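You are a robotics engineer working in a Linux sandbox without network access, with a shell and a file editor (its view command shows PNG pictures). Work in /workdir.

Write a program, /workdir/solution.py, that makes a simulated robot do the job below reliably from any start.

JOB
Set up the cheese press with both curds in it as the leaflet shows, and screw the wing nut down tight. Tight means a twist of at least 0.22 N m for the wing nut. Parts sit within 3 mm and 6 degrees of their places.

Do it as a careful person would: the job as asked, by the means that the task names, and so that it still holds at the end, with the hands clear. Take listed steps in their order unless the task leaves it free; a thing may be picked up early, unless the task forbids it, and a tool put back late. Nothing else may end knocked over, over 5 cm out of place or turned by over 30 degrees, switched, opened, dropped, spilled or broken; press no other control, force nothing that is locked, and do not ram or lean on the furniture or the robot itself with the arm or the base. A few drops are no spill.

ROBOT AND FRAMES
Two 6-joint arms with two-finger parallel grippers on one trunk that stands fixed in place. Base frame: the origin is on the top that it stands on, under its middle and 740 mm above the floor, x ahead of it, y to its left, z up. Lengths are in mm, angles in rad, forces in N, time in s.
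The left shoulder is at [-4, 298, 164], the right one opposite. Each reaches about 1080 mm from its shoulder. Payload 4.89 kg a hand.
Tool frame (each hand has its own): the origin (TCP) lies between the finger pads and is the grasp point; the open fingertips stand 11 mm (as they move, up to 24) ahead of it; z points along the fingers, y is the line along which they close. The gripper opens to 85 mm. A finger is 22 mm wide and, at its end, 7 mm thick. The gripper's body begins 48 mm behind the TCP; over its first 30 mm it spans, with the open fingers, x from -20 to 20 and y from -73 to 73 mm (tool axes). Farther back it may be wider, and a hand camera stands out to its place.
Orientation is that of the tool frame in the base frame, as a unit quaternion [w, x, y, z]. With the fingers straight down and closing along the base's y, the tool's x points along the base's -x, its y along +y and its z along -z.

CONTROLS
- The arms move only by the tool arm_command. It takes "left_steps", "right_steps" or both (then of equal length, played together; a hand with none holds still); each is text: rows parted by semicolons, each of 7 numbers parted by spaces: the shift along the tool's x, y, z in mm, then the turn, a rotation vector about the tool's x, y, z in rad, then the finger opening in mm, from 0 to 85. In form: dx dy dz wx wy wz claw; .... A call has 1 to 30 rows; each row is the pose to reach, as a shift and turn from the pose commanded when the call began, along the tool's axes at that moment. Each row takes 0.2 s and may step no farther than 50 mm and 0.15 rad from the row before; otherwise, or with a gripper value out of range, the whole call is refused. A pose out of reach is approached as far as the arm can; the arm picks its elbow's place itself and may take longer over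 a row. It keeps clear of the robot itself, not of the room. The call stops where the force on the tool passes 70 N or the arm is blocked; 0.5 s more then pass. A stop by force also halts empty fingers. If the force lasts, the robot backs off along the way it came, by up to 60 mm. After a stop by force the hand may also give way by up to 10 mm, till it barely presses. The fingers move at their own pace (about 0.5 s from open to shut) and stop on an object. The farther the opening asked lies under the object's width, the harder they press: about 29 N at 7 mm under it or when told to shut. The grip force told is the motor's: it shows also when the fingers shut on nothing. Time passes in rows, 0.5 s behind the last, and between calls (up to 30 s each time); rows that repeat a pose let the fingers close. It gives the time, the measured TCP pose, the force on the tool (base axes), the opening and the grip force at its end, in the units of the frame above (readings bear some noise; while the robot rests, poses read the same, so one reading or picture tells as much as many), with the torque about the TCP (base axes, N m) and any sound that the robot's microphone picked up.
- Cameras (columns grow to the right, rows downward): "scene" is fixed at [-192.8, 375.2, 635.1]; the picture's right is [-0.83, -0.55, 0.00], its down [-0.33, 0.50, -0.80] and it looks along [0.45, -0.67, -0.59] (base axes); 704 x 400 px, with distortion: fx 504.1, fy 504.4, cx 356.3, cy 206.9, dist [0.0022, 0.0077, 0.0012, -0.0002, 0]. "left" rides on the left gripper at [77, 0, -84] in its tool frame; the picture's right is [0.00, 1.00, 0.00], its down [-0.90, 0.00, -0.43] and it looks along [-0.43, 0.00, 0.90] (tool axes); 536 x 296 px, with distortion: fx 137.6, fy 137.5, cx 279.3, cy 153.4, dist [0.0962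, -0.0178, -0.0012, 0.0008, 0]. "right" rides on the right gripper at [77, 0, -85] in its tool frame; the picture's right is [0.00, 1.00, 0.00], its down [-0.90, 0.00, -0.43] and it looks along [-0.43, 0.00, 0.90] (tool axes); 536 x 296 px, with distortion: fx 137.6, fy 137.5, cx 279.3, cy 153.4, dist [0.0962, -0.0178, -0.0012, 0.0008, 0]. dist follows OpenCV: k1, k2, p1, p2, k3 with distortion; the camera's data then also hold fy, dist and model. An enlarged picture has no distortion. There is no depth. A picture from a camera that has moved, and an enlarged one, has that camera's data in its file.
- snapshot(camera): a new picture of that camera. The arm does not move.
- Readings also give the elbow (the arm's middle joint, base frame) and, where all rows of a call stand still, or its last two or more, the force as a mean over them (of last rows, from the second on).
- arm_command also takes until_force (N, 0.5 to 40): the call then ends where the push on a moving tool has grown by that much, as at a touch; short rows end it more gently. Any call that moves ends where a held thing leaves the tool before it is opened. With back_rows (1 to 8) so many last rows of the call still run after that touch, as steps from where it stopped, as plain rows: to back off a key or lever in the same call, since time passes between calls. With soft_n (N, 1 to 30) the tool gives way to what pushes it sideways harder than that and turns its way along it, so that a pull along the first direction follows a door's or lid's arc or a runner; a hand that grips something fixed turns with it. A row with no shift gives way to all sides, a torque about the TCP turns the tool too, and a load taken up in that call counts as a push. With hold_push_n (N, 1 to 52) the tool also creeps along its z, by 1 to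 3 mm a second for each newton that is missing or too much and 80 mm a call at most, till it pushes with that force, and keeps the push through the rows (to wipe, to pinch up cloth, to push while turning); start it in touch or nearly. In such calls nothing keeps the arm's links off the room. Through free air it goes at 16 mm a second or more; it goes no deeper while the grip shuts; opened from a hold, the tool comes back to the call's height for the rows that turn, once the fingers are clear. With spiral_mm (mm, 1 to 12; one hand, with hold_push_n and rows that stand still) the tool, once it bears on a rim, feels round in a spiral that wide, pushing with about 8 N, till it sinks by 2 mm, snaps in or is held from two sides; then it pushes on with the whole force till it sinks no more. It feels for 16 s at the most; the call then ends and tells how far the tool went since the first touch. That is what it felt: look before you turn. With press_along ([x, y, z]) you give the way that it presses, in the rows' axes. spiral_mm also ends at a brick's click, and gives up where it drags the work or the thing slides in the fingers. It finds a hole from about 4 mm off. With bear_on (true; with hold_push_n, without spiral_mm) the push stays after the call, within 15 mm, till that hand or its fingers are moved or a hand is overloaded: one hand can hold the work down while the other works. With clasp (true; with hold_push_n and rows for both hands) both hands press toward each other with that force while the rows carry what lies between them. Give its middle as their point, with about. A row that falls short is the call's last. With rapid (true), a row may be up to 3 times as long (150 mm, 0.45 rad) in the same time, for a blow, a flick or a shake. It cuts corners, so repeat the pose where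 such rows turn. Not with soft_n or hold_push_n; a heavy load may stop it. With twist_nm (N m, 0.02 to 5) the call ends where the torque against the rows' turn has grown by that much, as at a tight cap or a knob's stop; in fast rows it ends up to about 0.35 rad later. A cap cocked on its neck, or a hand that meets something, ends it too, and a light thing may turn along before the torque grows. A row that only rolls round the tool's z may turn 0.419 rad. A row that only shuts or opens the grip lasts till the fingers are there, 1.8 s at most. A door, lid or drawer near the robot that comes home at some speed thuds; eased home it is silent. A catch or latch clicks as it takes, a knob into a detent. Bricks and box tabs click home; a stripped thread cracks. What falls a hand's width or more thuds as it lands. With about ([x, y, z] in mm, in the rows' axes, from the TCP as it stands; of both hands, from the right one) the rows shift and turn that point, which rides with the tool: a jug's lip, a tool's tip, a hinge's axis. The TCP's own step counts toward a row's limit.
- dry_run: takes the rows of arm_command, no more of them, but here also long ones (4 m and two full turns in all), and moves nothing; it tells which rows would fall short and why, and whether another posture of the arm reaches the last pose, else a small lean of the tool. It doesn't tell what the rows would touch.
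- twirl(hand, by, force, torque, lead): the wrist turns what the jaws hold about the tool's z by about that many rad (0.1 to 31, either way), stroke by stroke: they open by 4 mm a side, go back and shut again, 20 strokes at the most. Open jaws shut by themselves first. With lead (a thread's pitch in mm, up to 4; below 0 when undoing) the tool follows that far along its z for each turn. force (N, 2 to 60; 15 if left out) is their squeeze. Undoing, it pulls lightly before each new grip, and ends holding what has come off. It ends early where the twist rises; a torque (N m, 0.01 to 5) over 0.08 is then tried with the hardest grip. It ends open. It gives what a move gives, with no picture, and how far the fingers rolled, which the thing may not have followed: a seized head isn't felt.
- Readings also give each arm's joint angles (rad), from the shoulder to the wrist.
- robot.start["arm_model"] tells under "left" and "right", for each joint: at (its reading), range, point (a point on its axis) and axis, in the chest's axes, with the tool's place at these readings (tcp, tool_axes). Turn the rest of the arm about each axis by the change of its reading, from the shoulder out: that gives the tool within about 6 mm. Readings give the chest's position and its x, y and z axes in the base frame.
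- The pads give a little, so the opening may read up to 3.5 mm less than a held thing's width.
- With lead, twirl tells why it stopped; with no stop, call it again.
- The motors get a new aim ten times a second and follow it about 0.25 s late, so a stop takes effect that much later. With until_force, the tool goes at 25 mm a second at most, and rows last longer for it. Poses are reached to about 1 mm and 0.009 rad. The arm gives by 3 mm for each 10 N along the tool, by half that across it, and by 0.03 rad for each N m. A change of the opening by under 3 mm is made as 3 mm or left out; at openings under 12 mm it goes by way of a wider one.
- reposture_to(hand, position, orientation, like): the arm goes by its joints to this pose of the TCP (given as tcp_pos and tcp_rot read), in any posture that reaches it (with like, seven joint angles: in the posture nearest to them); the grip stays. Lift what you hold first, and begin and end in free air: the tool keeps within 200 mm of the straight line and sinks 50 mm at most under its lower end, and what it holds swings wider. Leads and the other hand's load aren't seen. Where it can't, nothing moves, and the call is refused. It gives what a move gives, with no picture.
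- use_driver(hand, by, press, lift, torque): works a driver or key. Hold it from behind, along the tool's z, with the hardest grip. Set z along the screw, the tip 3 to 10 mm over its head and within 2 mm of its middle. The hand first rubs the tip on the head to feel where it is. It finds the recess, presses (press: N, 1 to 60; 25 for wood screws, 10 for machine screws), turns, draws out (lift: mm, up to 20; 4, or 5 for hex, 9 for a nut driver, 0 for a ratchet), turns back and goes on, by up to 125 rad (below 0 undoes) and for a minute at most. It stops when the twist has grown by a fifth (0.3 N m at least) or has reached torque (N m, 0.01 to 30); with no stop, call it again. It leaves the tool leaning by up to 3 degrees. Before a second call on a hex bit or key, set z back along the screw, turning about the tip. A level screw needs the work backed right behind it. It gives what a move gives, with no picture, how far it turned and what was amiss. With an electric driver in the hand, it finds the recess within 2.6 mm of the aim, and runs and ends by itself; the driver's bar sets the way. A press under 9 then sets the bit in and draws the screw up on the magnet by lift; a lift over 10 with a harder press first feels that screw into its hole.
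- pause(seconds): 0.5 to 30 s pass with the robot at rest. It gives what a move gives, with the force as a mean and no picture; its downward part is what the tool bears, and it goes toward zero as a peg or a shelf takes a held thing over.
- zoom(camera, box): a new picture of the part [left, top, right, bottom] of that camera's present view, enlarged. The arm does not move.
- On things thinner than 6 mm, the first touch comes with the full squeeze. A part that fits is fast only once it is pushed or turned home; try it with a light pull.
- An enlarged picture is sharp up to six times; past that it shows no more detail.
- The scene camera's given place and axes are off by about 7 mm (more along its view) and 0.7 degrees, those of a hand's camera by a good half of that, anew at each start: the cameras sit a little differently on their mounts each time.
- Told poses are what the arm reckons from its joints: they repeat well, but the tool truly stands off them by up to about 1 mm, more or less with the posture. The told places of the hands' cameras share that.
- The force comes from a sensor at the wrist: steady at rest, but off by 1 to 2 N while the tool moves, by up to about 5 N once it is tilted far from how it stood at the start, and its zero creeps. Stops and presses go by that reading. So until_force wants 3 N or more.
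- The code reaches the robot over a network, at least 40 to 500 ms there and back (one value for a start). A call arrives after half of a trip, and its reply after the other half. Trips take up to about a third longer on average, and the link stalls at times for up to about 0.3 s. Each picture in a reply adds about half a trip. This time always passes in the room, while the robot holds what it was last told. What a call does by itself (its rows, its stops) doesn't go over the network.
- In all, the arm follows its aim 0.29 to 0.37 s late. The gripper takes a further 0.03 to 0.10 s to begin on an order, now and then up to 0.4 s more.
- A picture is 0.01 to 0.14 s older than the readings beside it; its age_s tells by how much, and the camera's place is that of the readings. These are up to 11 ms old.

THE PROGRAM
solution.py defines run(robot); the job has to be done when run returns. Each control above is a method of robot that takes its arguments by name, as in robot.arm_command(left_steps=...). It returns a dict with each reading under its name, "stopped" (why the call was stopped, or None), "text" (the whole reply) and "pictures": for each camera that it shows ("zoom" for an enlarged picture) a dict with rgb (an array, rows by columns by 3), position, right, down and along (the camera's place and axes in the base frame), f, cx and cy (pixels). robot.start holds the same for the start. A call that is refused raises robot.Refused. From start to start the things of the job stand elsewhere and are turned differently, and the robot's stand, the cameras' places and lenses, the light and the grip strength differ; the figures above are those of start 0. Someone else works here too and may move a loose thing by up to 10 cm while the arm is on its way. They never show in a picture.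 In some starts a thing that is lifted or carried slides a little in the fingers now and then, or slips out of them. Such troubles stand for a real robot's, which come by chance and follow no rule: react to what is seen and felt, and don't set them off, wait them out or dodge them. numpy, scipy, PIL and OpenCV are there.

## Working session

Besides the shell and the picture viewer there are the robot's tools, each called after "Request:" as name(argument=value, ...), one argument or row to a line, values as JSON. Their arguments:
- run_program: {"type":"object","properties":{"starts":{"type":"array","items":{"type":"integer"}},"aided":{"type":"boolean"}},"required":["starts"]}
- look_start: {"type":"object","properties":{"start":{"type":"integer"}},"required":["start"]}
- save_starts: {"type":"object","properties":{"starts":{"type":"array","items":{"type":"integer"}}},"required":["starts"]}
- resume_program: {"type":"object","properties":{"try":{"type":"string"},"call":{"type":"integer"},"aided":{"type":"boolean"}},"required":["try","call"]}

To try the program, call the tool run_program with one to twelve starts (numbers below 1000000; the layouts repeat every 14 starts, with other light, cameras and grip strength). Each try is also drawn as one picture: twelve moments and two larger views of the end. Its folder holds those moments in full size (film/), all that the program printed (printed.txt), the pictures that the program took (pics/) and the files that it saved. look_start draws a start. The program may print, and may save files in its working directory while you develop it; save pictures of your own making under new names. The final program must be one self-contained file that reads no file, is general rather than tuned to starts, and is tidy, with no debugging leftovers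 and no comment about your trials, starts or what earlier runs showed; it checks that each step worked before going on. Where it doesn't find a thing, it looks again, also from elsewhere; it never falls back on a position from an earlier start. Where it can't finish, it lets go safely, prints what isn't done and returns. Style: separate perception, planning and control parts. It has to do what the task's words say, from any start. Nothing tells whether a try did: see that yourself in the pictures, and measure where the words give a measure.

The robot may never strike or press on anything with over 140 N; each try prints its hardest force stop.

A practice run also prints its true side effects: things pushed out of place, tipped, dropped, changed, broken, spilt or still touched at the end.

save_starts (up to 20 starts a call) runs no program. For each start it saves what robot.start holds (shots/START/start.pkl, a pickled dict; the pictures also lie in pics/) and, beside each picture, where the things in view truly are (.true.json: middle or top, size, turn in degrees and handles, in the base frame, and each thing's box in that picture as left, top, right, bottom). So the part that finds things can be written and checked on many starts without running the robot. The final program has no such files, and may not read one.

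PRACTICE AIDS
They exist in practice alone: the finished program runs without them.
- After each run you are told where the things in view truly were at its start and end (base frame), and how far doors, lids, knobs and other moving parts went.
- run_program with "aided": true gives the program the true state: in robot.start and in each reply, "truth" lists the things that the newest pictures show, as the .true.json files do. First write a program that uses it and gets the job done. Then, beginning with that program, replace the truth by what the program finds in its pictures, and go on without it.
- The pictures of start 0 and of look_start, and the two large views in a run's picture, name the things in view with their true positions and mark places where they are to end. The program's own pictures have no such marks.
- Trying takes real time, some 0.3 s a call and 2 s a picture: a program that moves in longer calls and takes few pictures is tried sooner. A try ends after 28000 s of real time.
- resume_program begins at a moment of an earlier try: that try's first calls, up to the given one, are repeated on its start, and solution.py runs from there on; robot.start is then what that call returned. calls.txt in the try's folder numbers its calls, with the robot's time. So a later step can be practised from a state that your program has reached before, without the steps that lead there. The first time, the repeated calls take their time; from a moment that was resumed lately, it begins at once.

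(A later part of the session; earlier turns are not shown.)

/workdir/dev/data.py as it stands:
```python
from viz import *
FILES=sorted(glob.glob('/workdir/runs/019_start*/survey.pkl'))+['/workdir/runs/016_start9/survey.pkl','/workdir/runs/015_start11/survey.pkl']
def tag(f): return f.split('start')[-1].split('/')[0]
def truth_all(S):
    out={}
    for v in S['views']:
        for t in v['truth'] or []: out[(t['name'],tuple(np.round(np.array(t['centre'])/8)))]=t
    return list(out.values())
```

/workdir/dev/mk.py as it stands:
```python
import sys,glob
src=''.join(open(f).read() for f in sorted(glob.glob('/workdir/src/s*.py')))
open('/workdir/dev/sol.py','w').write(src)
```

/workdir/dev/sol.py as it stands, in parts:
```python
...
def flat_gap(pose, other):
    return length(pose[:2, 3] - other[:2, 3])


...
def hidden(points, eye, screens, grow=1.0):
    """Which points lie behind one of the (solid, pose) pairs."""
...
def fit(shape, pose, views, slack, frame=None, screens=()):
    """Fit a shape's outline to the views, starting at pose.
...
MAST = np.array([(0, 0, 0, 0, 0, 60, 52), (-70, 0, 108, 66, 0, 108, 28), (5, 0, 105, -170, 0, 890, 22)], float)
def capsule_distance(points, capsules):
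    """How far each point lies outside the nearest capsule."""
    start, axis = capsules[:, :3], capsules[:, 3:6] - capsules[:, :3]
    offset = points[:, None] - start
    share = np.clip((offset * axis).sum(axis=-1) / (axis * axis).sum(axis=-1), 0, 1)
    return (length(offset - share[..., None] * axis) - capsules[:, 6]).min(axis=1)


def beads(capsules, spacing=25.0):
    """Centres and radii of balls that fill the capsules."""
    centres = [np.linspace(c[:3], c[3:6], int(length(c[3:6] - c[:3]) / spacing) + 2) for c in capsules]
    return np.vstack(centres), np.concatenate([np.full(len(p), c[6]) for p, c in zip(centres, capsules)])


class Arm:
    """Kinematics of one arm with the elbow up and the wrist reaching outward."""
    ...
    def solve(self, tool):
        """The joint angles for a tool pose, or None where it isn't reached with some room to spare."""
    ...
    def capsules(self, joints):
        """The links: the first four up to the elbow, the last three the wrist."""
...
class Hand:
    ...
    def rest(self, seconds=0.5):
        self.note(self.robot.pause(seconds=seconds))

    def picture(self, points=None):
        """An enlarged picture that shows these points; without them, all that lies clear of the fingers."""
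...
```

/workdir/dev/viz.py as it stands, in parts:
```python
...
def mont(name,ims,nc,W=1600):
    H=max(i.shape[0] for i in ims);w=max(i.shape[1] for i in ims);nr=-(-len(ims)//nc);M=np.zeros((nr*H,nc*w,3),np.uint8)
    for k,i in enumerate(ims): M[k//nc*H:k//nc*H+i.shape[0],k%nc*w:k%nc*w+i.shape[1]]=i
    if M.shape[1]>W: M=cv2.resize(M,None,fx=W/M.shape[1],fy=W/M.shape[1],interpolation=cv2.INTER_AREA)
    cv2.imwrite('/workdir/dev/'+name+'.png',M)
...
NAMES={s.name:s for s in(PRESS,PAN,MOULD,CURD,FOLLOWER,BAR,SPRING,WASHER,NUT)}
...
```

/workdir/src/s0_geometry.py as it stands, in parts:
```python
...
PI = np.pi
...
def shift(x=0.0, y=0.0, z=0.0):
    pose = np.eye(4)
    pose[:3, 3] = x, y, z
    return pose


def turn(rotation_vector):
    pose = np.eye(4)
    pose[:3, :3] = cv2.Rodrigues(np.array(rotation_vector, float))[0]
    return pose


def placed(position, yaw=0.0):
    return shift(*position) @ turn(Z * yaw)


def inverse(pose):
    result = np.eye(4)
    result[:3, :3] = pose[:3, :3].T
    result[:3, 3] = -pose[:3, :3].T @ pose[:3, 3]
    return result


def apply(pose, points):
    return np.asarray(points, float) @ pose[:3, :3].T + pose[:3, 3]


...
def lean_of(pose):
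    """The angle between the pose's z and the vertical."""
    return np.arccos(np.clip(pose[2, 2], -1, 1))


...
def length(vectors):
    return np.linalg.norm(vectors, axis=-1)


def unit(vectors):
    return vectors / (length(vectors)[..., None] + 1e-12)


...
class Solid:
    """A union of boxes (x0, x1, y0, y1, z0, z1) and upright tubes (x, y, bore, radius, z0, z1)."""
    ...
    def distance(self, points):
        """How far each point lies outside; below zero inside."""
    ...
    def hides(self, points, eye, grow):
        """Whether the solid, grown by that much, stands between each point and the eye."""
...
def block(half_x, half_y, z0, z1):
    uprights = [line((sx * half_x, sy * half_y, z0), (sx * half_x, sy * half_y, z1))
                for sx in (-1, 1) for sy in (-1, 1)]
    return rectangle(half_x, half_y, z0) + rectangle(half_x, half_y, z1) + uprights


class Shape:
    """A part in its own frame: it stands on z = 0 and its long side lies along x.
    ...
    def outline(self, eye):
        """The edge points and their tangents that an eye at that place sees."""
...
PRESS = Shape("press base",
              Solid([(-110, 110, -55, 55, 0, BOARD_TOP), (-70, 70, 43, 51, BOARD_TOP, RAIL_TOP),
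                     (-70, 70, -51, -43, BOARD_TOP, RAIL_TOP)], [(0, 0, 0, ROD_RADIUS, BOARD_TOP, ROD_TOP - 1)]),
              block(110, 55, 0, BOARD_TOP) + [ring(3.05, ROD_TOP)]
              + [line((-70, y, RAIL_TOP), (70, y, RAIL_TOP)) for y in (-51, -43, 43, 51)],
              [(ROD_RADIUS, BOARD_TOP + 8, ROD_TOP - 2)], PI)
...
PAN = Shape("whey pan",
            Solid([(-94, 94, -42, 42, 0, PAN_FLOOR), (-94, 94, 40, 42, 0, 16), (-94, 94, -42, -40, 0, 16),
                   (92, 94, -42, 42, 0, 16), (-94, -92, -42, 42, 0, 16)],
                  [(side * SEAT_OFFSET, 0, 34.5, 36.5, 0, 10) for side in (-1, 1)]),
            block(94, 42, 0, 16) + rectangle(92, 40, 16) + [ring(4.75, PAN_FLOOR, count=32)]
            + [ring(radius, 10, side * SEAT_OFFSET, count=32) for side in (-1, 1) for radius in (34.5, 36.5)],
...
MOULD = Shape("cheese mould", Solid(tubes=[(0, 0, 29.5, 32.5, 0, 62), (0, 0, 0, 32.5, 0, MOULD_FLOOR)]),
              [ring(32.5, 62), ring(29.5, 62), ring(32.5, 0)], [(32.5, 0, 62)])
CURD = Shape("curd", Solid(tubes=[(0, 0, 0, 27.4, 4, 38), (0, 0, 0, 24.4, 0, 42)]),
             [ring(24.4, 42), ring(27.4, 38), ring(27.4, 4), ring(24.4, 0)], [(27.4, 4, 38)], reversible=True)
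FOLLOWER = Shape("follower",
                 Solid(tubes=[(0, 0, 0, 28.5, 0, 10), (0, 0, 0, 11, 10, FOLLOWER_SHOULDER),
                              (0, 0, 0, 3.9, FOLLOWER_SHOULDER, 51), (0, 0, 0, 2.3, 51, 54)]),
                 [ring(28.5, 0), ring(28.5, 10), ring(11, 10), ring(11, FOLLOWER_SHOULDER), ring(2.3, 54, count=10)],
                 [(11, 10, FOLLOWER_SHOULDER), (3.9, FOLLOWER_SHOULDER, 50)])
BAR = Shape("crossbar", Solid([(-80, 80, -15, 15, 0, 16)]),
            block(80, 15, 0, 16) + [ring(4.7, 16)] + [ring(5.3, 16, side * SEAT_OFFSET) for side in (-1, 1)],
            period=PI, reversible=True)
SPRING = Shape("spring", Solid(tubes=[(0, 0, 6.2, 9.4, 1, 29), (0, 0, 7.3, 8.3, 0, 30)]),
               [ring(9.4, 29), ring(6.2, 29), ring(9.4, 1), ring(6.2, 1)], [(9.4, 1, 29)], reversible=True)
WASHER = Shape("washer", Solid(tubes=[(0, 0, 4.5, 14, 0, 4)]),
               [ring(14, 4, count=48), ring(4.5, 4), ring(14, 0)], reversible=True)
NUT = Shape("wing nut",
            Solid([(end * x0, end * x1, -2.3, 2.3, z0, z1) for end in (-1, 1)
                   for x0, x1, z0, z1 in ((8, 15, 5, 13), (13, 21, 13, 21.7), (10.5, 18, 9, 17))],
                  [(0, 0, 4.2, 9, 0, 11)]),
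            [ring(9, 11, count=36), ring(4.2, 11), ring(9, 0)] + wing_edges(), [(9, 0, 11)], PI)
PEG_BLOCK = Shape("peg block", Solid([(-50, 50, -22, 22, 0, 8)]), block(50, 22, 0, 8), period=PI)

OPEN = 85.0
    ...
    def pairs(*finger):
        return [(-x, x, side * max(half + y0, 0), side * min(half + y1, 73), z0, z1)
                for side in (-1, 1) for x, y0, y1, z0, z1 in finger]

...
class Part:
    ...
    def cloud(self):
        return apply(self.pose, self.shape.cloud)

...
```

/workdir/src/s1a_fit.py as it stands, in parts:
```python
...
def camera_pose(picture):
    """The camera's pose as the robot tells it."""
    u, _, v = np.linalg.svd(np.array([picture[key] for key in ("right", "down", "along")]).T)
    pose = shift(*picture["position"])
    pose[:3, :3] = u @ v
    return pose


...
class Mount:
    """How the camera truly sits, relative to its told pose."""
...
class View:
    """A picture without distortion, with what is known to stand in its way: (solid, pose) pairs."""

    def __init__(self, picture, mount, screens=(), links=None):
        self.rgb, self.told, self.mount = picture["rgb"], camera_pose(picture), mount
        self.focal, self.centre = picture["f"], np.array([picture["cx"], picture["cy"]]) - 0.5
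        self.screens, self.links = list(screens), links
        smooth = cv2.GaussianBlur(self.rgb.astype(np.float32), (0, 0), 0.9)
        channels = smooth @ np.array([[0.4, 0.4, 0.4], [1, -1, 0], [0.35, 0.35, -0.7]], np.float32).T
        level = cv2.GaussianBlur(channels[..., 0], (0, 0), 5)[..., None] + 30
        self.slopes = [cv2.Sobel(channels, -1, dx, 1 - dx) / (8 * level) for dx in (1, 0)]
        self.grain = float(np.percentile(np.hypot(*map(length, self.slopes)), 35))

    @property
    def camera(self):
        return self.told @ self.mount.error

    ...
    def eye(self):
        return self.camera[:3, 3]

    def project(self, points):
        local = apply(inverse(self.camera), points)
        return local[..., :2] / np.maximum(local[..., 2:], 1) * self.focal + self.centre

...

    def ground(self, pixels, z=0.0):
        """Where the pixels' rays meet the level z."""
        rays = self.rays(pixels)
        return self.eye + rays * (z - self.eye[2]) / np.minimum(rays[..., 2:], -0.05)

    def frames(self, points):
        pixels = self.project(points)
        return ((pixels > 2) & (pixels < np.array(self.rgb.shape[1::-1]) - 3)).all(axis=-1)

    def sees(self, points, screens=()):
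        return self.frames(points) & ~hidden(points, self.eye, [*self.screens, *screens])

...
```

View /workdir/dev/a.png

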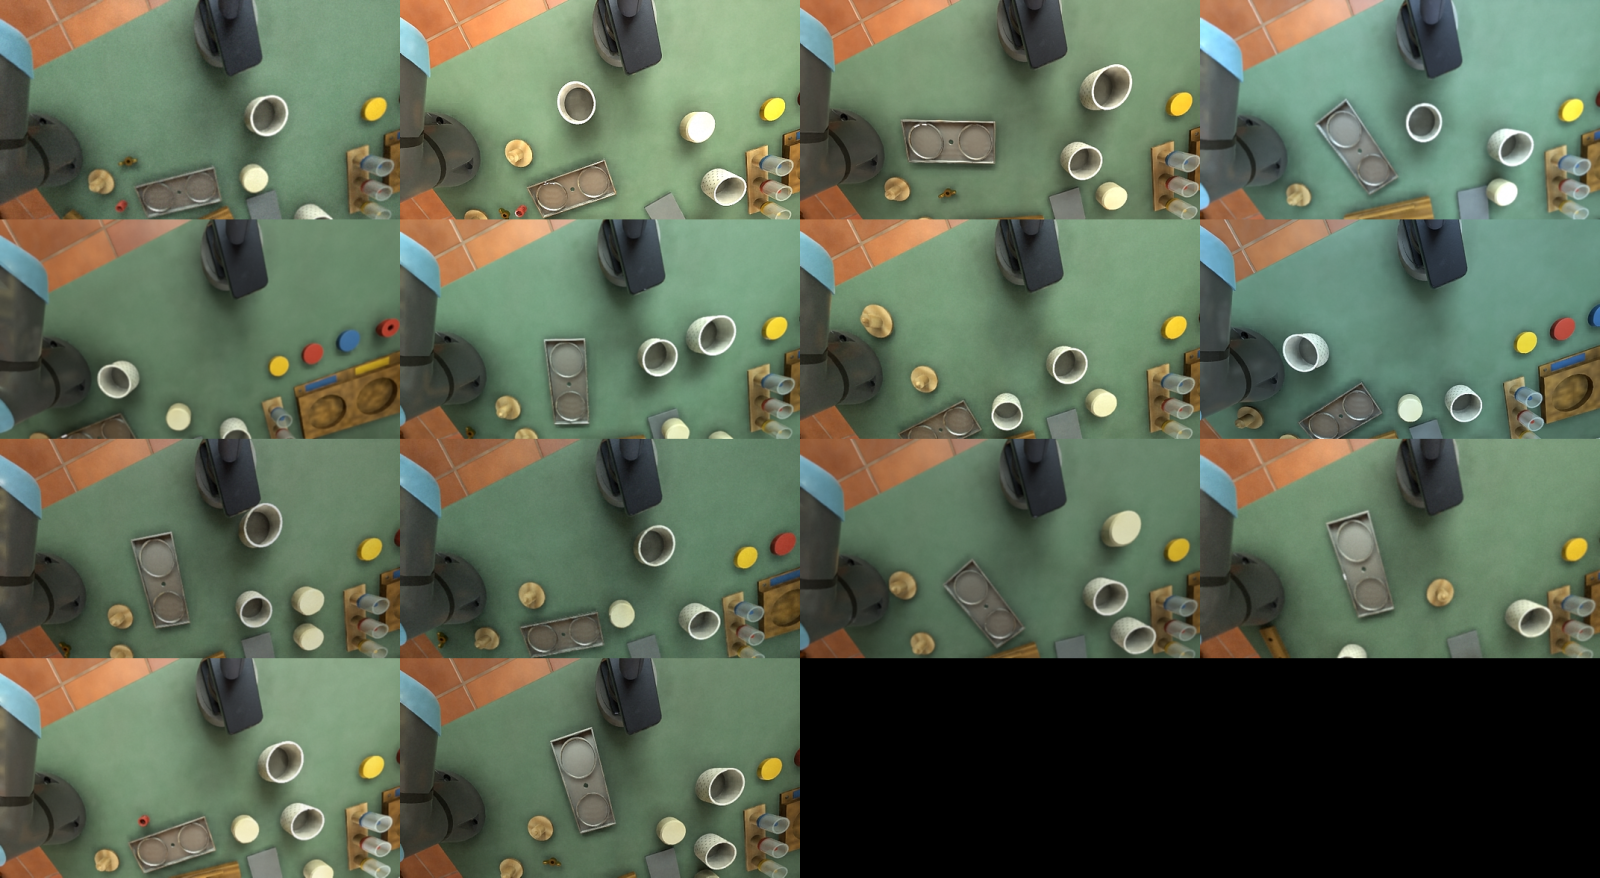

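```bash
cd /workdir; python3 - <<'EOF'
import re
p='src/s1a_fit.py';s=open(p).read()
s=s.replace('''    """A picture without distortion, with what is known to stand in its way: (solid, pose) pairs."""

    def __init__(self, picture, mount, screens=(), links=None):
        self.rgb, self.told, self.mount = picture["rgb"], camera_pose(picture), mount
        self.focal, self.centre = picture["f"], np.array([picture["cx"], picture["cy"]]) - 0.5
        self.screens, self.links = list(screens), links
        smooth = cv2.GaussianBlur(self.rgb.astype(np.float32), (0, 0), 0.9)
''','''    """A picture without distortion.

    What is known to stand in its way is given as screens, (solid, pose) pairs, and as balls.
    """

    def __init__(self, picture, mount, screens=(), balls=None):
        self.rgb, self.told, self.mount = picture["rgb"], camera_pose(picture), mount
        self.focal, self.centre = picture["f"], np.array([picture["cx"], picture["cy"]]) - 0.5
        self.screens = list(screens)
        self.open = np.zeros(self.rgb.shape[:2], np.uint8)
        self.open[3:-3, 3:-3] = 1
        if balls:
            self.cover(*balls)
        smooth = cv2.GaussianBlur(self.rgb.astype(np.float32), (0, 0), 0.9)
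        red, green, blue = np.log(smooth + 4).transpose(2, 0, 1)
        self.tints = np.dstack([red - green, blue - green, green])
''')
s=s.replace('''    def ground(self, pixels, z=0.0):
        """Where the pixels' rays meet the level z."""
        rays = self.rays(pixels)
        return self.eye + rays * (z - self.eye[2]) / np.minimum(rays[..., 2:], -0.05)

    def frames(self, points):
        pixels = self.project(points)
        return ((pixels > 2) & (pixels < np.array(self.rgb.shape[1::-1]) - 3)).all(axis=-1)

''','''    def cover(self, centres, radii):
        height, width = self.open.shape
        rays = unit(self.rays(np.dstack(np.meshgrid(np.arange(1.5, width, 4), np.arange(1.5, height, 4)))))
        offsets = centres - self.eye
        clear = (rays @ offsets.T < np.sqrt(np.maximum(length(offsets) ** 2 - radii ** 2, 0))).all(axis=2)
        self.open &= np.kron(clear, np.ones((4, 4), np.uint8))[:height, :width]

    def sample(self, points):
        """The pixels (rows, columns) at which the points show, and whether they do."""
        pixels = np.rint(self.project(points)).astype(int).clip(0, np.array(self.open.shape[::-1]) - 1)
        index = pixels[..., 1], pixels[..., 0]
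        return index, self.open[index] > 0

''')
s=s.replace("return self.frames(points) & ~hidden","return self.sample(points)[1] & ~hidden")
open(p,'w').write(s)

p='src/s0_geometry.py';s=open(p).read()
s=s.replace('''PEG_BLOCK = Shape("peg block", Solid([(-50, 50, -22, 22, 0, 8)]), block(50, 22, 0, 8), period=PI)
''','''PEG_BLOCK = Shape("peg block", Solid([(-50, 50, -22, 22, 0, 10)]), block(50, 22, 0, 10), period=PI)
SLATE = Shape("slate", Solid([(-78, 78, -36, 36, 0, 8)]), block(78, 36, 0, 8), period=PI)
''')
open(p,'w').write(s)
EOF
cat > src/s1b_scan.py <<'EOF'


# Colours as View.tints has them, less the table's: redness, blueness, brightness, and the leeway in the first two.
COLOURS = {PRESS: (0.49, -0.37, -0.15, 0.13), PAN: (0.23, 0.11, 0.05, 0.12), MOULD: (0.21, 0.10, 0.25, 0.10),
           CURD: (0.23, 0.04, 0.70, 0.13), FOLLOWER: (0.40, -0.20, 0.05, 0.12), BAR: (0.51, -0.42, -0.35, 0.15),
           SPRING: (0.90, 0.00, -0.65, 0.30), WASHER: (0.28, 0.06, -0.05, 0.12), NUT: (0.40, -0.55, -0.50, 0.25),
           SLATE: (0.18, 0.22, -0.15, 0.10), PEG_BLOCK: (0.40, -0.20, 0.05, 0.12)}
PEG_TOP = 20.0   # where the washer waits
CELL = 2.5
ZENITH = np.array([0.1, 0.1, 1e5])


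def table_colour(views):
    tints = np.vstack([view.tints[::4, ::4].reshape(-1, 3) for view in views])
    colour = np.median(tints[(tints[:, 0] < -0.07) & (tints[:, 1] < 0.02)], axis=0)
    return np.median(tints[length(tints[:, :2] - colour[:2]) < 0.12], axis=0)


def is_table(tints):
    """Whether colours, less the table's, show the bare table."""
    return length(tints[..., :2]) < 0.125


def likeness(shape, tints):
    *colour, leeway = COLOURS[shape]
    return np.exp(-0.5 * length((tints - np.float32(colour)) / np.float32([leeway, leeway, 0.5])) ** 2)


def face(shape, pose, eye):
    """Points on the side of a part that the eye sees, a little inside its outline."""
    points = shape.cloud[::len(shape.cloud) // 400 + 1]
    local_eye = apply(inverse(pose), eye)
    points = points[~shape.solid.hides(points, local_eye, -0.3)]
    depth = shape.solid.distance(points - 1.5 * unit(local_eye - points))
    return apply(pose, points[depth <= np.median(depth) + 0.1])


def surface_tints(part, views, table, screens=()):
    tints = [np.zeros((0, 3))]
    for view in views:
        points = face(part.shape, part.pose, view.eye)
        tints.append(view.tints[view.sample(points[view.sees(points, screens)])[0]] - table)
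    return np.vstack(tints)


def stances(shape):
    """The ways in which a loose part may rest."""
    levels = {PRESS: (0,), SLATE: (0,), PEG_BLOCK: (0,), WASHER: (0, SLATE.height, PEG_TOP)}
    poses = [shift(z=level) for level in levels.get(shape, (0, SLATE.height))]
    if shape in (MOULD, CURD, SPRING):
        poses.append(shift(-shape.height / 2, 0, shape.radius) @ turn(Y * PI / 2))
    return poses


class Scan:
    """The table as a set of views shows it, on a grid of cells."""

    def __init__(self, views, table):
        self.views, self.table = views, table
        self.cells = np.dstack(np.meshgrid(np.arange(-120, 740, CELL), np.arange(-800, 340, CELL), [0.0])).reshape(
            len(np.arange(-800, 340, CELL)), -1, 3)
        self.levels = {}

    def level(self, z):
        """For each cell at that height: the edge that the views agree on, with its angle doubled, and the colour."""
        if z not in self.levels:
            edges, tints, count = np.zeros(self.cells.shape[:2], np.complex64), 0, 0
            for view in self.views:
                pixels = view.project(self.cells + Z * z).astype(np.float32)
                seen = cv2.remap(view.open, pixels, None, cv2.INTER_NEAREST)
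                dx, dy = (cv2.remap(slope, pixels, None, cv2.INTER_LINEAR) for slope in view.slopes)
                by_y, by_x = np.gradient(pixels, axis=(0, 1))
                along = by_x + 1j * by_y
                doubled = ((dx * along[..., :1] + dy * along[..., 1:]) ** 2).sum(axis=2)
                clear = np.maximum(np.sqrt((dx * dx + dy * dy).sum(axis=2)) - 1.5 * view.grain, 0)
                edges += seen * doubled / (abs(doubled) + 1e-12) * clear / (clear + 0.02)
                tints += seen[..., None] * (cv2.remap(view.tints, pixels, None, cv2.INTER_LINEAR) - np.float32(self.table))
                count += seen.astype(np.float32)
            self.levels[z] = edges / (count + 1), tints / np.maximum(count, 1)[..., None]
        return self.levels[z]

    def gather(self, layers, points, weights):
        """For each cell, the weighted mean of the layers over the points, taken as offsets from it."""
        steps = np.rint(points[:, :2] / CELL).astype(int)
        reach, heights = abs(steps).max(), 8 * np.rint(points[:, 2] / 8).astype(int)
        total = 0
        for z in np.unique(heights):
            kernel = np.zeros((2 * reach + 1,) * 2, np.float32)
            np.add.at(kernel, tuple((steps[heights == z] + reach).T[::-1]), weights[heights == z])
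            total += cv2.filter2D(layers(z), -1, kernel, borderType=cv2.BORDER_CONSTANT)
        return total / len(points)

    def guesses(self, shape, stance, free, count):
        """The poses in that stance whose outline and colour from above match best, with their scores."""
        period = PI if lean_of(stance) else shape.period
        colour = functools.lru_cache(maxsize=None)(lambda z: likeness(shape, self.level(z)[1]))
        yaws = np.arange(0, period or 0.01, np.clip(9 / shape.radius, 0.1, 0.4))
        scores = []
        for yaw in yaws:
            pose = turn(Z * yaw) @ stance
            points, tangents = shape.outline(apply(inverse(pose), ZENITH))
            points, tangents = apply(pose, points), tangents @ pose[:3, :3].T
            keep = (points[:, 2] > 3) & (points[:, 2] < 70) & (abs(tangents[:, 2]) < 0.8)
            doubled = -np.exp(2j * np.arctan2(tangents[keep, 1], tangents[keep, 0]))
            top = face(shape, pose, ZENITH)
            top = top[top[:, 2] < 70]
            scores.append(self.gather(lambda z: self.level(z)[0].real.copy(), points[keep], doubled.real)
                          + self.gather(lambda z: self.level(z)[0].imag.copy(), points[keep], doubled.imag)
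                          + 0.4 * self.gather(colour, top, np.ones(len(top))))
        best, turned = np.max(scores, axis=0) * free, np.argmax(scores, axis=0)
        found = []
        for _ in range(count):
            cell = np.unravel_index(best.argmax(), best.shape)
            found.append((best[cell], placed(self.cells[cell], yaws[turned[cell]]) @ stance))
            best[length(self.cells - self.cells[cell]) < min(shape.radius, 30)] = 0
        return found
EOF
python3 dev/mk.py; cd dev; cat >> data.py <<'EOF'
def load(f):
    S=pickle.load(open(f,'rb'));m=Mount();arm=Arm(S['start'],'right')
    fx=S.get('fixtures',MAST)
    V=[View(p,m,[],beads(np.vstack([fx,arm.capsules(arm.solve(T))[:5]]))) for p,T in zip(S['views'],S['tools'])]
    return S,V,arm,fx
N2=dict(NAMES);N2['peg block']=PEG_BLOCK;N2['curd slate']=SLATE
EOF
cat > u3.py <<'EOF'
from data import *
for f in FILES[int(sys.argv[1]):int(sys.argv[2])]:
    t0=time.time();S,V,arm,fx=load(f);sc=Scan(V,table_colour(V));T=truth_all(S);print(tag(f),'%.1f'%(time.time()-t0))
    for name,sh in N2.items():
        t0=time.time();G=[]
        for k,st in enumerate(stances(sh)): G+=[(s,k,p) for s,p in sc.guesses(sh,st,1,4)]
        G.sort(key=lambda g:-g[0]);o=[]
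        for s,k,p in G[:8]:
            c=Part(sh,p).middle;t=min(T,key=lambda t:length(c[:2]-t['centre'][:2]));d=length(c[:2]-t['centre'][:2])
            o.append('%.2f/%d%s'%(s,k,'*%.0f'%d if t['name']==name and d<15 else '('+t['name'][:5]+')'))
        print('  %-12s %.1fs'%(name,time.time()-t0),*o)
e,c=sc.level(16)
mont('a',[(abs(e)*255).clip(0,255).astype(np.uint8)[...,None].repeat(3,2),(c*150+128).clip(0,255).astype(np.uint8),V[10].rgb[:,:,::-1]*V[10].open[...,None]],3)
EOF
python3 u3.py 8 10
```

```text
36 0.3
  press base   2.2s 0.89/0*2 0.67/0(press) 0.67/0(press) 0.52/0(press)
  whey pan     4.9s 0.69/0*2 0.58/1*4 0.42/1(washe) 0.41/0(chees) 0.40/1(airlo) 0.40/0(washe) 0.40/1(chees) 0.39/0(follo)
  cheese mould 3.7s 0.96/0*3 0.86/1*1 0.77/0*2 0.77/1(whey ) 0.76/1(whey ) 0.71/1*2 0.59/2*1 0.57/2(whey )
  curd         1.6s 0.85/0*3 0.79/0*3 0.70/1*5 0.69/0(chees) 0.69/1*4 0.69/1(chees) 0.56/1(chees) 0.55/2*5
  follower     0.3s 0.66/0*2 0.64/0*2 0.63/1*2 0.63/1*2 0.41/0(peg b) 0.39/1(peg b) 0.34/1(chees) 0.31/0(peg b)
  crossbar     3.0s 0.60/0*1 0.55/1(press) 0.53/0(press) 0.52/1(press) 0.51/1(press) 0.50/0(press) 0.50/1(press) 0.49/0(press)
  spring       0.4s 0.91/0*2 0.63/1*2 0.51/2(airlo) 0.47/2(washe) 0.46/2(airlo) 0.46/0(airlo) 0.44/2(airlo) 0.41/1(airlo)
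  washer       0.1s 0.64/2*2 0.64/1*2 0.58/2(sprin) 0.49/1(sprin) 0.45/2(chees) 0.45/1(chees) 0.44/2(chees) 0.44/1(chees)
  wing nut     1.2s 0.61/0(cross) 0.59/0(press) 0.58/0(press) 0.58/0(press) 0.56/1(cross) 0.54/1(press) 0.52/1(press) 0.52/1(cross)
  peg block    0.5s 0.67/0*1 0.47/0(press) 0.46/0(airlo) 0.46/0(press)
  curd slate   0.9s 0.73/0*2 0.54/0(whey ) 0.51/0(curd ) 0.51/0(whey )
38 0.3
  press base   2.1s 0.85/0*1 0.65/0(press) 0.64/0(press) 0.50/0(press)
  whey pan     4.6s 0.80/0*1 0.69/1*1 0.42/0(follo) 0.40/1(whey ) 0.40/1(chees) 0.39/1(chees) 0.39/0(whey ) 0.38/0(chees)
  cheese mould 3.5s 0.97/0*3 0.85/0*2 0.84/1*3 0.78/1*3 0.77/1(whey ) 0.70/1(whey ) 0.58/2(whey ) 0.56/2*4
  curd         1.6s 0.87/0*1 0.79/0*2 0.76/1*1 0.71/1(chees) 0.67/0(chees) 0.63/1(chees) 0.63/0(chees) 0.61/1*4
  follower     0.3s 0.68/1*2 0.68/0*2 0.68/0*2 0.64/1*2 0.40/0(peg b) 0.40/1(peg b) 0.33/1(curd) 0.32/0(airlo)
  crossbar     3.0s 0.75/0*1 0.55/1(press) 0.52/0(press) 0.51/1(press) 0.51/1(press) 0.51/0(press) 0.50/1*4 0.50/0(sprin)
  spring       0.4s 0.84/2*2 0.57/2(cider) 0.52/2*9 0.51/2(airlo) 0.47/0(cider) 0.44/0(cider) 0.42/1(cider) 0.40/0(airlo)
  washer       0.2s 0.68/2*1 0.61/1*3 0.50/0(whey ) 0.47/1(whey ) 0.47/2(whey ) 0.46/0(whey ) 0.46/0(whey ) 0.45/1(whey )
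  wing nut     1.3s 0.61/1(sprin) 0.61/0(sprin) 0.57/0(cross) 0.55/1(cross) 0.54/0(press) 0.54/0(press) 0.51/1(press) 0.50/1(cross)
  peg block    0.5s 0.80/0*2 0.49/0(airlo) 0.47/0(press) 0.46/0(airlo)
  curd slate   0.9s 0.80/0*1 0.53/0(whey ) 0.50/0(whey ) 0.49/0(curd )
```

View /workdir/dev/a.png

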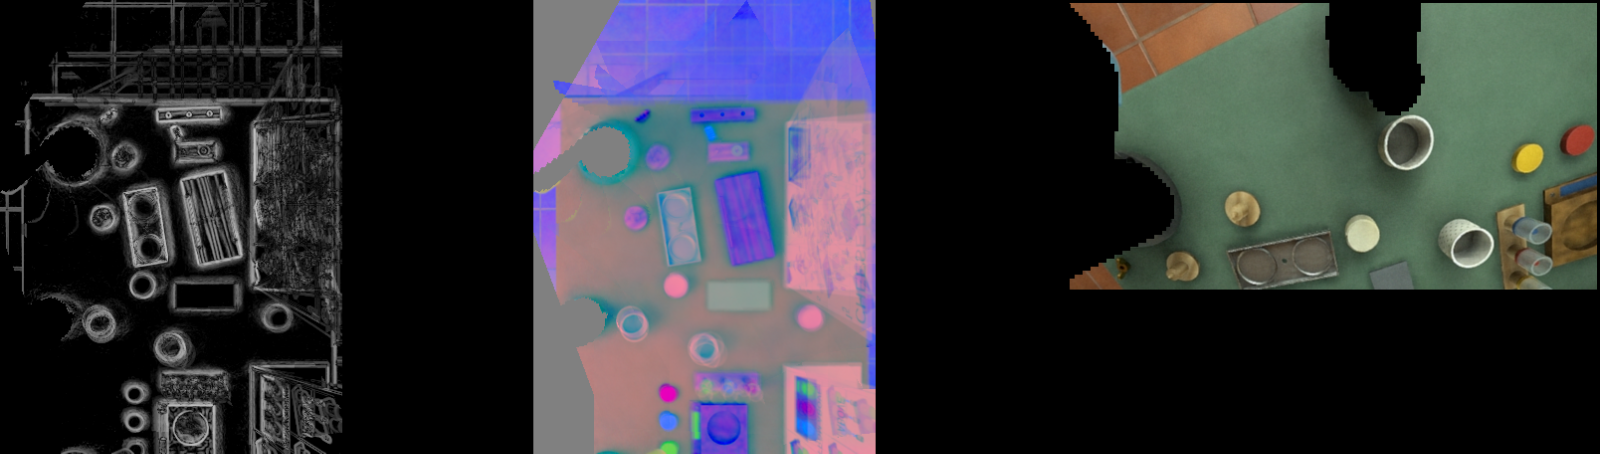

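```bash
cd /workdir; python3 - <<'EOF'
p='src/s1b_scan.py';s=open(p).read()
a=s.index('def stances');
s=s[:a]+'''def stances(shape):
    """The ways in which a loose part may rest."""
    poses = [np.eye(4)]
    if shape is WASHER:
        poses.append(shift(z=PEG_TOP))
    if shape in (MOULD, CURD, SPRING):
        poses.append(shift(-shape.height / 2, 0, shape.radius) @ turn(Y * PI / 2))
    return poses


class Scan:
    """The table as a set of views shows it, on a grid of cells."""

    def __init__(self, views, table):
        self.views, self.table = views, table
        x, y = np.meshgrid(np.arange(-120, 740, CELL), np.arange(-800, 340, CELL))
        self.cells = np.dstack([x, y, 0 * x])
        self.levels = {}
        self.bare = ndimage.binary_opening(self.shows_table(self.cells) > 0, np.ones((3, 3)))
        patches, _ = ndimage.label(self.bare)
        main = patches == np.bincount(patches[self.bare], minlength=2).argmax()
        self.top = self.region(cv2.boxPoints(cv2.minAreaRect(self.cells[main][:, :2].astype(np.float32))))

    def region(self, points, grow=0.0):
        """The cells under the hull of the points."""
        mask = np.zeros(self.cells.shape[:2], np.uint8)
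        corners = np.rint((points[:, :2] - self.cells[0, 0, :2]) / CELL).astype(np.int32)
        cv2.fillConvexPoly(mask, cv2.convexHull(corners), 1)
        return ndimage.distance_transform_edt(1 - mask) * CELL <= grow if mask.any() else mask > 0

    def shows_table(self, points):
        """How many views see the bare table through each point."""
        count = 0
        for view in self.views:
            index, seen = view.sample(points)
            count += seen & ndimage.binary_erosion(is_table(view.tints - self.table), np.ones((3, 3)))[index]
        return count

    def level(self, z):
        """For each cell at that height: the edge that the views agree on, with its angle doubled, and the colour."""
        if z not in self.levels:
            edges, tints, count = 0, 0, 0
            for view in self.views:
                pixels = view.project(self.cells + Z * z).astype(np.float32)
                seen, tint, dx, dy = (cv2.remap(image, pixels, None, cv2.INTER_NEAREST)
                                      for image in (view.open, view.tints, *view.slopes))
                by_y, by_x = np.gradient(pixels, axis=(0, 1))
                along = by_x + 1j * by_y
                doubled = ((dx * along[..., :1] + dy * along[..., 1:]) ** 2).sum(axis=2)
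                clear = np.maximum(np.sqrt((dx * dx + dy * dy).sum(axis=2)) - 1.5 * view.grain, 0)
                edges += seen * doubled / (abs(doubled) + 1e-12) * clear / (clear + 0.02)
                tints += seen[..., None] * (tint - self.table)
                count += seen.astype(np.float32)
            self.levels[z] = edges / (count + 1), tints / np.maximum(count, 1)[..., None]
        return self.levels[z]

    @staticmethod
    def gather(layer, points, weights):
        """For each cell, the weighted mean of layer(z) over the points, taken as offsets from the cell."""
        steps = np.rint(points[:, :2] / CELL).astype(int)
        reach, heights = abs(steps).max(), 8 * np.rint(points[:, 2] / 8).astype(int)
        total = 0
        for z in np.unique(heights):
            kernel = np.zeros((2 * reach + 1,) * 2, np.float32)
            np.add.at(kernel, tuple((steps[heights == z] + reach).T[::-1]), weights[heights == z])
            total += cv2.filter2D(np.ascontiguousarray(layer(z)), -1, kernel, borderType=cv2.BORDER_CONSTANT)
        return total / len(points)

    def guesses(self, shape, stance, allowed, count):
        """The poses in that stance whose outline and colour from above match best, with their scores."""
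        colour = functools.lru_cache(maxsize=None)(lambda z: likeness(shape, self.level(z)[1]))
        yaws = np.arange(0, PI if lean_of(stance) else shape.period or 0.01, np.clip(9 / shape.radius, 0.1, 0.4))
        eye = apply(inverse(stance), ZENITH)
        points, tangents = shape.outline(eye)
        points, tangents = apply(stance, points), tangents @ stance[:3, :3].T
        level = (points[:, 2] > 3) & (points[:, 2] < 70) & (abs(tangents[:, 2]) < 0.8)
        top = face(shape, stance, ZENITH)
        top = top[top[:, 2] < 70]
        scores = []
        for yaw in yaws:
            doubled = -np.exp(2j * (np.arctan2(tangents[level, 1], tangents[level, 0]) + yaw))
            outline = apply(turn(Z * yaw), points[level])
            scores.append(self.gather(lambda z: self.level(z)[0].real, outline, doubled.real)
                          + self.gather(lambda z: self.level(z)[0].imag, outline, doubled.imag)
                          + 0.4 * self.gather(colour, apply(turn(Z * yaw), top), np.ones(len(top))))
        best, turned = np.max(scores, axis=0) * allowed, np.argmax(scores, axis=0)
        found = []
        for _ in range(count):
            cell = np.unravel_index(best.argmax(), best.shape)
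            found.append((best[cell], placed(self.cells[cell], yaws[turned[cell]]) @ stance))
            best[length(self.cells - self.cells[cell]) < min(shape.radius, 30)] = 0
        return found

    def verify(self, shape, pose, known):
        """Fit a guess to the views. Returns how well outline and colour agree, and the part."""
        screens = [part.screen for part in known if flat_gap(part.pose, pose) < 170]
        spin = min(3 / shape.radius, 0.2) if shape.period or lean_of(pose) else 0
        rise = 0.5 if shape in (PRESS, SLATE, PEG_BLOCK) else 4
        pose, quality = fit(shape, pose, self.views, [2.5, 2.5, rise, 0, 0, spin], screens=screens)
        if shape is CURD:
            leaning, better = fit(shape, pose, self.views, [1.5, 1.5, 2, 0.1, 0.1, 0], screens=screens)
            if better > quality + 0.04:
                pose, quality = leaning, better
        part = Part(shape, pose)
        tints = surface_tints(part, self.views, self.table, screens)
        colour = np.median(likeness(shape, tints)) if len(tints) else 0.0
        return quality * np.sqrt(colour) if part.cloud[:, 2].min() > -6 else 0.0, part, quality, colour

    def find(self, shape, count, known):
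        """Up to count parts of that shape, apart from the known ones."""
        allowed = self.top.copy()
        for part in known:
            if part.shape not in (SLATE, PEG_BLOCK):
                allowed &= ~self.region(part.cloud, 5)
        guesses = [guess for stance in stances(shape) for guess in self.guesses(shape, stance, allowed, count + 2)]
        least = 0.6 * max(score for score, _ in guesses)
        fits = [self.verify(shape, pose, known) for score, pose in guesses if score > least]
        log("find", shape.name, fits)
        found = []
        for merit, part, *_ in sorted(fits, key=lambda entry: -entry[0]):
            if merit > 0.25 and all(length(part.middle - other.middle) > 1.6 * shape.radius for other in found):
                found.append(part)
        return found[:count]

    def clutter(self, known, robot):
        """Points on whatever else stands on the table, as tall as the views leave room for.

        robot is the capsules that stand on the table.
        """
        suspect = self.top & ~self.bare
        for part in known:
            suspect &= ~self.region(part.cloud, 7)
        points = self.cells[suspect]
        screens = [part.screen for part in known]
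        seen = sum(view.sample(points)[1] & ~hidden(points, view.eye, screens, 4.0) for view in self.views)
        suspect[suspect] = (seen > 0) & (capsule_distance(points + 10 * Z, robot) > 25)
        suspect = ndimage.binary_opening(suspect, np.ones((4, 4)))
        ground = self.cells[::3, ::3][ndimage.binary_dilation(suspect)[::3, ::3]]
        columns = ground[:, None] + np.arange(4, 290, 8.0)[:, None] * Z
        filled = np.logical_and.accumulate(self.shows_table(columns) == 0, axis=1)
        heights = np.zeros(suspect[::3, ::3].shape, int)
        heights[ndimage.binary_dilation(suspect)[::3, ::3]] = filled.sum(axis=1)
        lowest = ndimage.minimum_filter(heights, 3)[ndimage.binary_dilation(suspect)[::3, ::3]]
        return columns[filled & (np.arange(filled.shape[1]) >= lowest[:, None] - 1)]
'''
open(p,'w').write(s)
EOF
python3 dev/mk.py; cd dev; cat > u4.py <<'EOF'
from data import *
import sol
ORDER=[(PRESS,1),(SLATE,1),(PEG_BLOCK,1),(PAN,1),(BAR,1),(MOULD,2),(CURD,2),(FOLLOWER,2),(SPRING,1),(WASHER,1),(NUT,1)]
RES={}
for f in FILES[int(sys.argv[1]):int(sys.argv[2])]:
    t0=time.time();S,V,arm,fx=load(f);sc=Scan(V,table_colour(V));T=truth_all(S);rows=[]
    def lg(_,name,fits):
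        for m,p,q,c in fits:
            t=min(T,key=lambda t:length(p.middle-t['centre']));d=p.middle-t['centre']
            ok=N2.get(t['name']) is p.shape and length(d)<12 and (lean_of(p.pose)>.8)==(t['tilt']>45)
            rows.append((name,ok,m,q,c,d,t['name'],np.degrees(lean_of(p.pose)),t['tilt']))
    sol.log=lg;known=[]
    for sh,n in ORDER: known+=sc.find(sh,n,known)
    t1=time.time();cl=sc.clutter(known,np.vstack([fx,arm.capsules(np.zeros(6)+.5)[:1]]))
    print(tag(f),len(known),'%.1fs %.1fs'%(t1-t0,time.time()-t1),len(cl),flush=True)
    pickle.dump((rows,[(p.shape.name,p.pose) for p in known],cl,sc.top,sc.bare),open('det_%s.pkl'%tag(f),'wb'))
EOF
(OMP_NUM_THREADS=1 python3 u4.py 0 7 & OMP_NUM_THREADS=1 python3 u4.py 7 14; wait)
cat > u5.py <<'EOF'
from data import *
import collections
A=collections.defaultdict(list);ims=[]
for f in FILES:
    rows,known,cl,top,bare=pickle.load(open('det_%s.pkl'%tag(f),'rb'))
    for r in rows: A[r[0]].append((tag(f),*r[1:]))
    im=np.zeros((*top.shape,3),np.uint8);im[top]=(60,60,60);im[top&bare]=(60,110,60)
    ix=lambda P:tuple(np.rint((P[:,1::-1]-[-800,-120])/2.5).astype(int).clip(0,np.array(top.shape)-1).T)
    h=np.zeros(top.shape,np.float32);np.maximum.at(h,ix(cl),cl[:,2]);h=cv2.dilate(h,np.ones((3,3)))
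    im[h>0]=cv2.applyColorMap((h/280*255).astype(np.uint8),cv2.COLORMAP_JET)[h>0]
    SH={s.name:s for s in N2.values()}
    for n,p in known: im[ix(apply(p,SH[n].cloud))]=255
    ims.append(im[40:])
for n,R in A.items():
    t=[r for r in R if r[1]];w=[r for r in R if not r[1]];D=np.array([r[5] for r in t])
    lo=min(t,key=lambda r:r[2]);hi=sorted(w,key=lambda r:-r[2])[:2]
    print('%-12s true n=%d min %.2f (q %.2f c %.2f @%s) med %.2f maxerr'%(n,len(t),*lo[2:5],lo[0],np.median([r[2] for r in t])),abs(D).max(0),'| false',*['%.2f (q %.2f c %.2f @%s %s lean %.0f)'%(*r[2:5],r[0],r[6][:8],r[7]) for r in hi])
print([(r[0],round(r[7]),r[8]) for r in A['curd'] if r[1] and (r[7]>0 or r[8]>1)])
mont('a',ims,5,1720)
EOF
python3 u5.py
```

```text
28 13 24.2s 1.4s 13874
35 13 25.6s 1.6s 19554
36 12 21.9s 1.3s 14725
29 13 25.9s 1.4s 13672
38 14 22.0s 2.0s 15157
30 11 25.0s 1.4s 18029
40 11 24.8s 1.3s 14044
31 11 23.9s 1.3s 13825
41 14 23.5s 1.7s 13438
32 8 24.6s 1.2s 21371
9 14 21.5s 1.7s 13595
33 13 22.4s 1.4s 14528
11 13 23.1s 1.4s 14446
34 12 24.6s 1.3s 14443
press base   true n=14 min 0.34 (q 0.38 c 0.77 @32) med 0.45 maxerr [9.3  7.57 2.7 ] | false 0.36 (q 0.39 c 0.86 @9 press ba lean 0) 0.31 (q 0.34 c 0.86 @34 press ba lean 0)
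slate        true n=14 min 0.34 (q 0.37 c 0.81 @32) med 0.44 maxerr [7.63 5.67 0.96] | false 0.30 (q 0.49 c 0.38 @36 whey pan lean 0) 0.30 (q 0.49 c 0.37 @30 whey pan lean 0)
peg block    true n=12 min 0.14 (q 0.40 c 0.12 @29) med 0.35 maxerr [7.08 7.43 9.47] | false 0.33 (q 0.37 c 0.80 @9 airlock lean 0) 0.32 (q 0.41 c 0.60 @33 airlock lean 0)
whey pan     true n=14 min 0.13 (q 0.41 c 0.10 @32) med 0.47 maxerr [9.81 6.97 9.92] | false 0.22 (q 0.27 c 0.66 @29 washer lean 0) 0.19 (q 0.31 c 0.40 @34 cheese m lean 0)
crossbar     true n=13 min 0.22 (q 0.44 c 0.26 @34) med 0.39 maxerr [6.28 7.43 9.87] | false 0.25 (q 0.40 c 0.41 @36 crossbar lean 0) 0.23 (q 0.41 c 0.31 @38 spring lean 0)
cheese mould true n=25 min 0.00 (q 0.70 c 0.72 @31) med 0.59 maxerr [8.69 8.24 9.55] | false 0.66 (q 0.83 c 0.64 @30 cheese m lean 0) 0.50 (q 0.64 c 0.62 @35 cheese m lean 0)
curd         true n=26 min 0.00 (q 0.61 c 0.68 @31) med 0.61 maxerr [8.27 8.54 8.62] | false 0.54 (q 0.58 c 0.90 @35 curd lean 3) 0.54 (q 0.61 c 0.79 @30 curd lean 0)
follower     true n=25 min 0.00 (q 0.51 c 0.84 @40) med 0.40 maxerr [ 5.98  8.99 11.3 ] | false 0.44 (q 0.50 c 0.75 @29 follower lean 0) 0.30 (q 0.33 c 0.84 @32 follower lean 0)
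spring       true n=12 min 0.25 (q 0.38 c 0.45 @30) med 0.52 maxerr [ 6.61  8.02 11.06] | false 0.52 (q 0.63 c 0.68 @29 spring lean 0) 0.40 (q 0.48 c 0.68 @35 spring lean 0)
washer       true n=13 min 0.18 (q 0.28 c 0.42 @30) med 0.32 maxerr [7.19 9.8  8.  ] | false 0.33 (q 0.39 c 0.73 @11 airlock lean 0) 0.24 (q 0.30 c 0.63 @33 cheese p lean 0)
wing nut     true n=7 min 0.00 (q 0.43 c 0.48 @31) med 0.24 maxerr [6.64 2.97 7.71] | false 0.22 (q 0.27 c 0.66 @36 airlock lean 0) 0.22 (q 0.26 c 0.71 @30 airlock lean 0)
[('29', 10, 10), ('31', 9, 10)]
```

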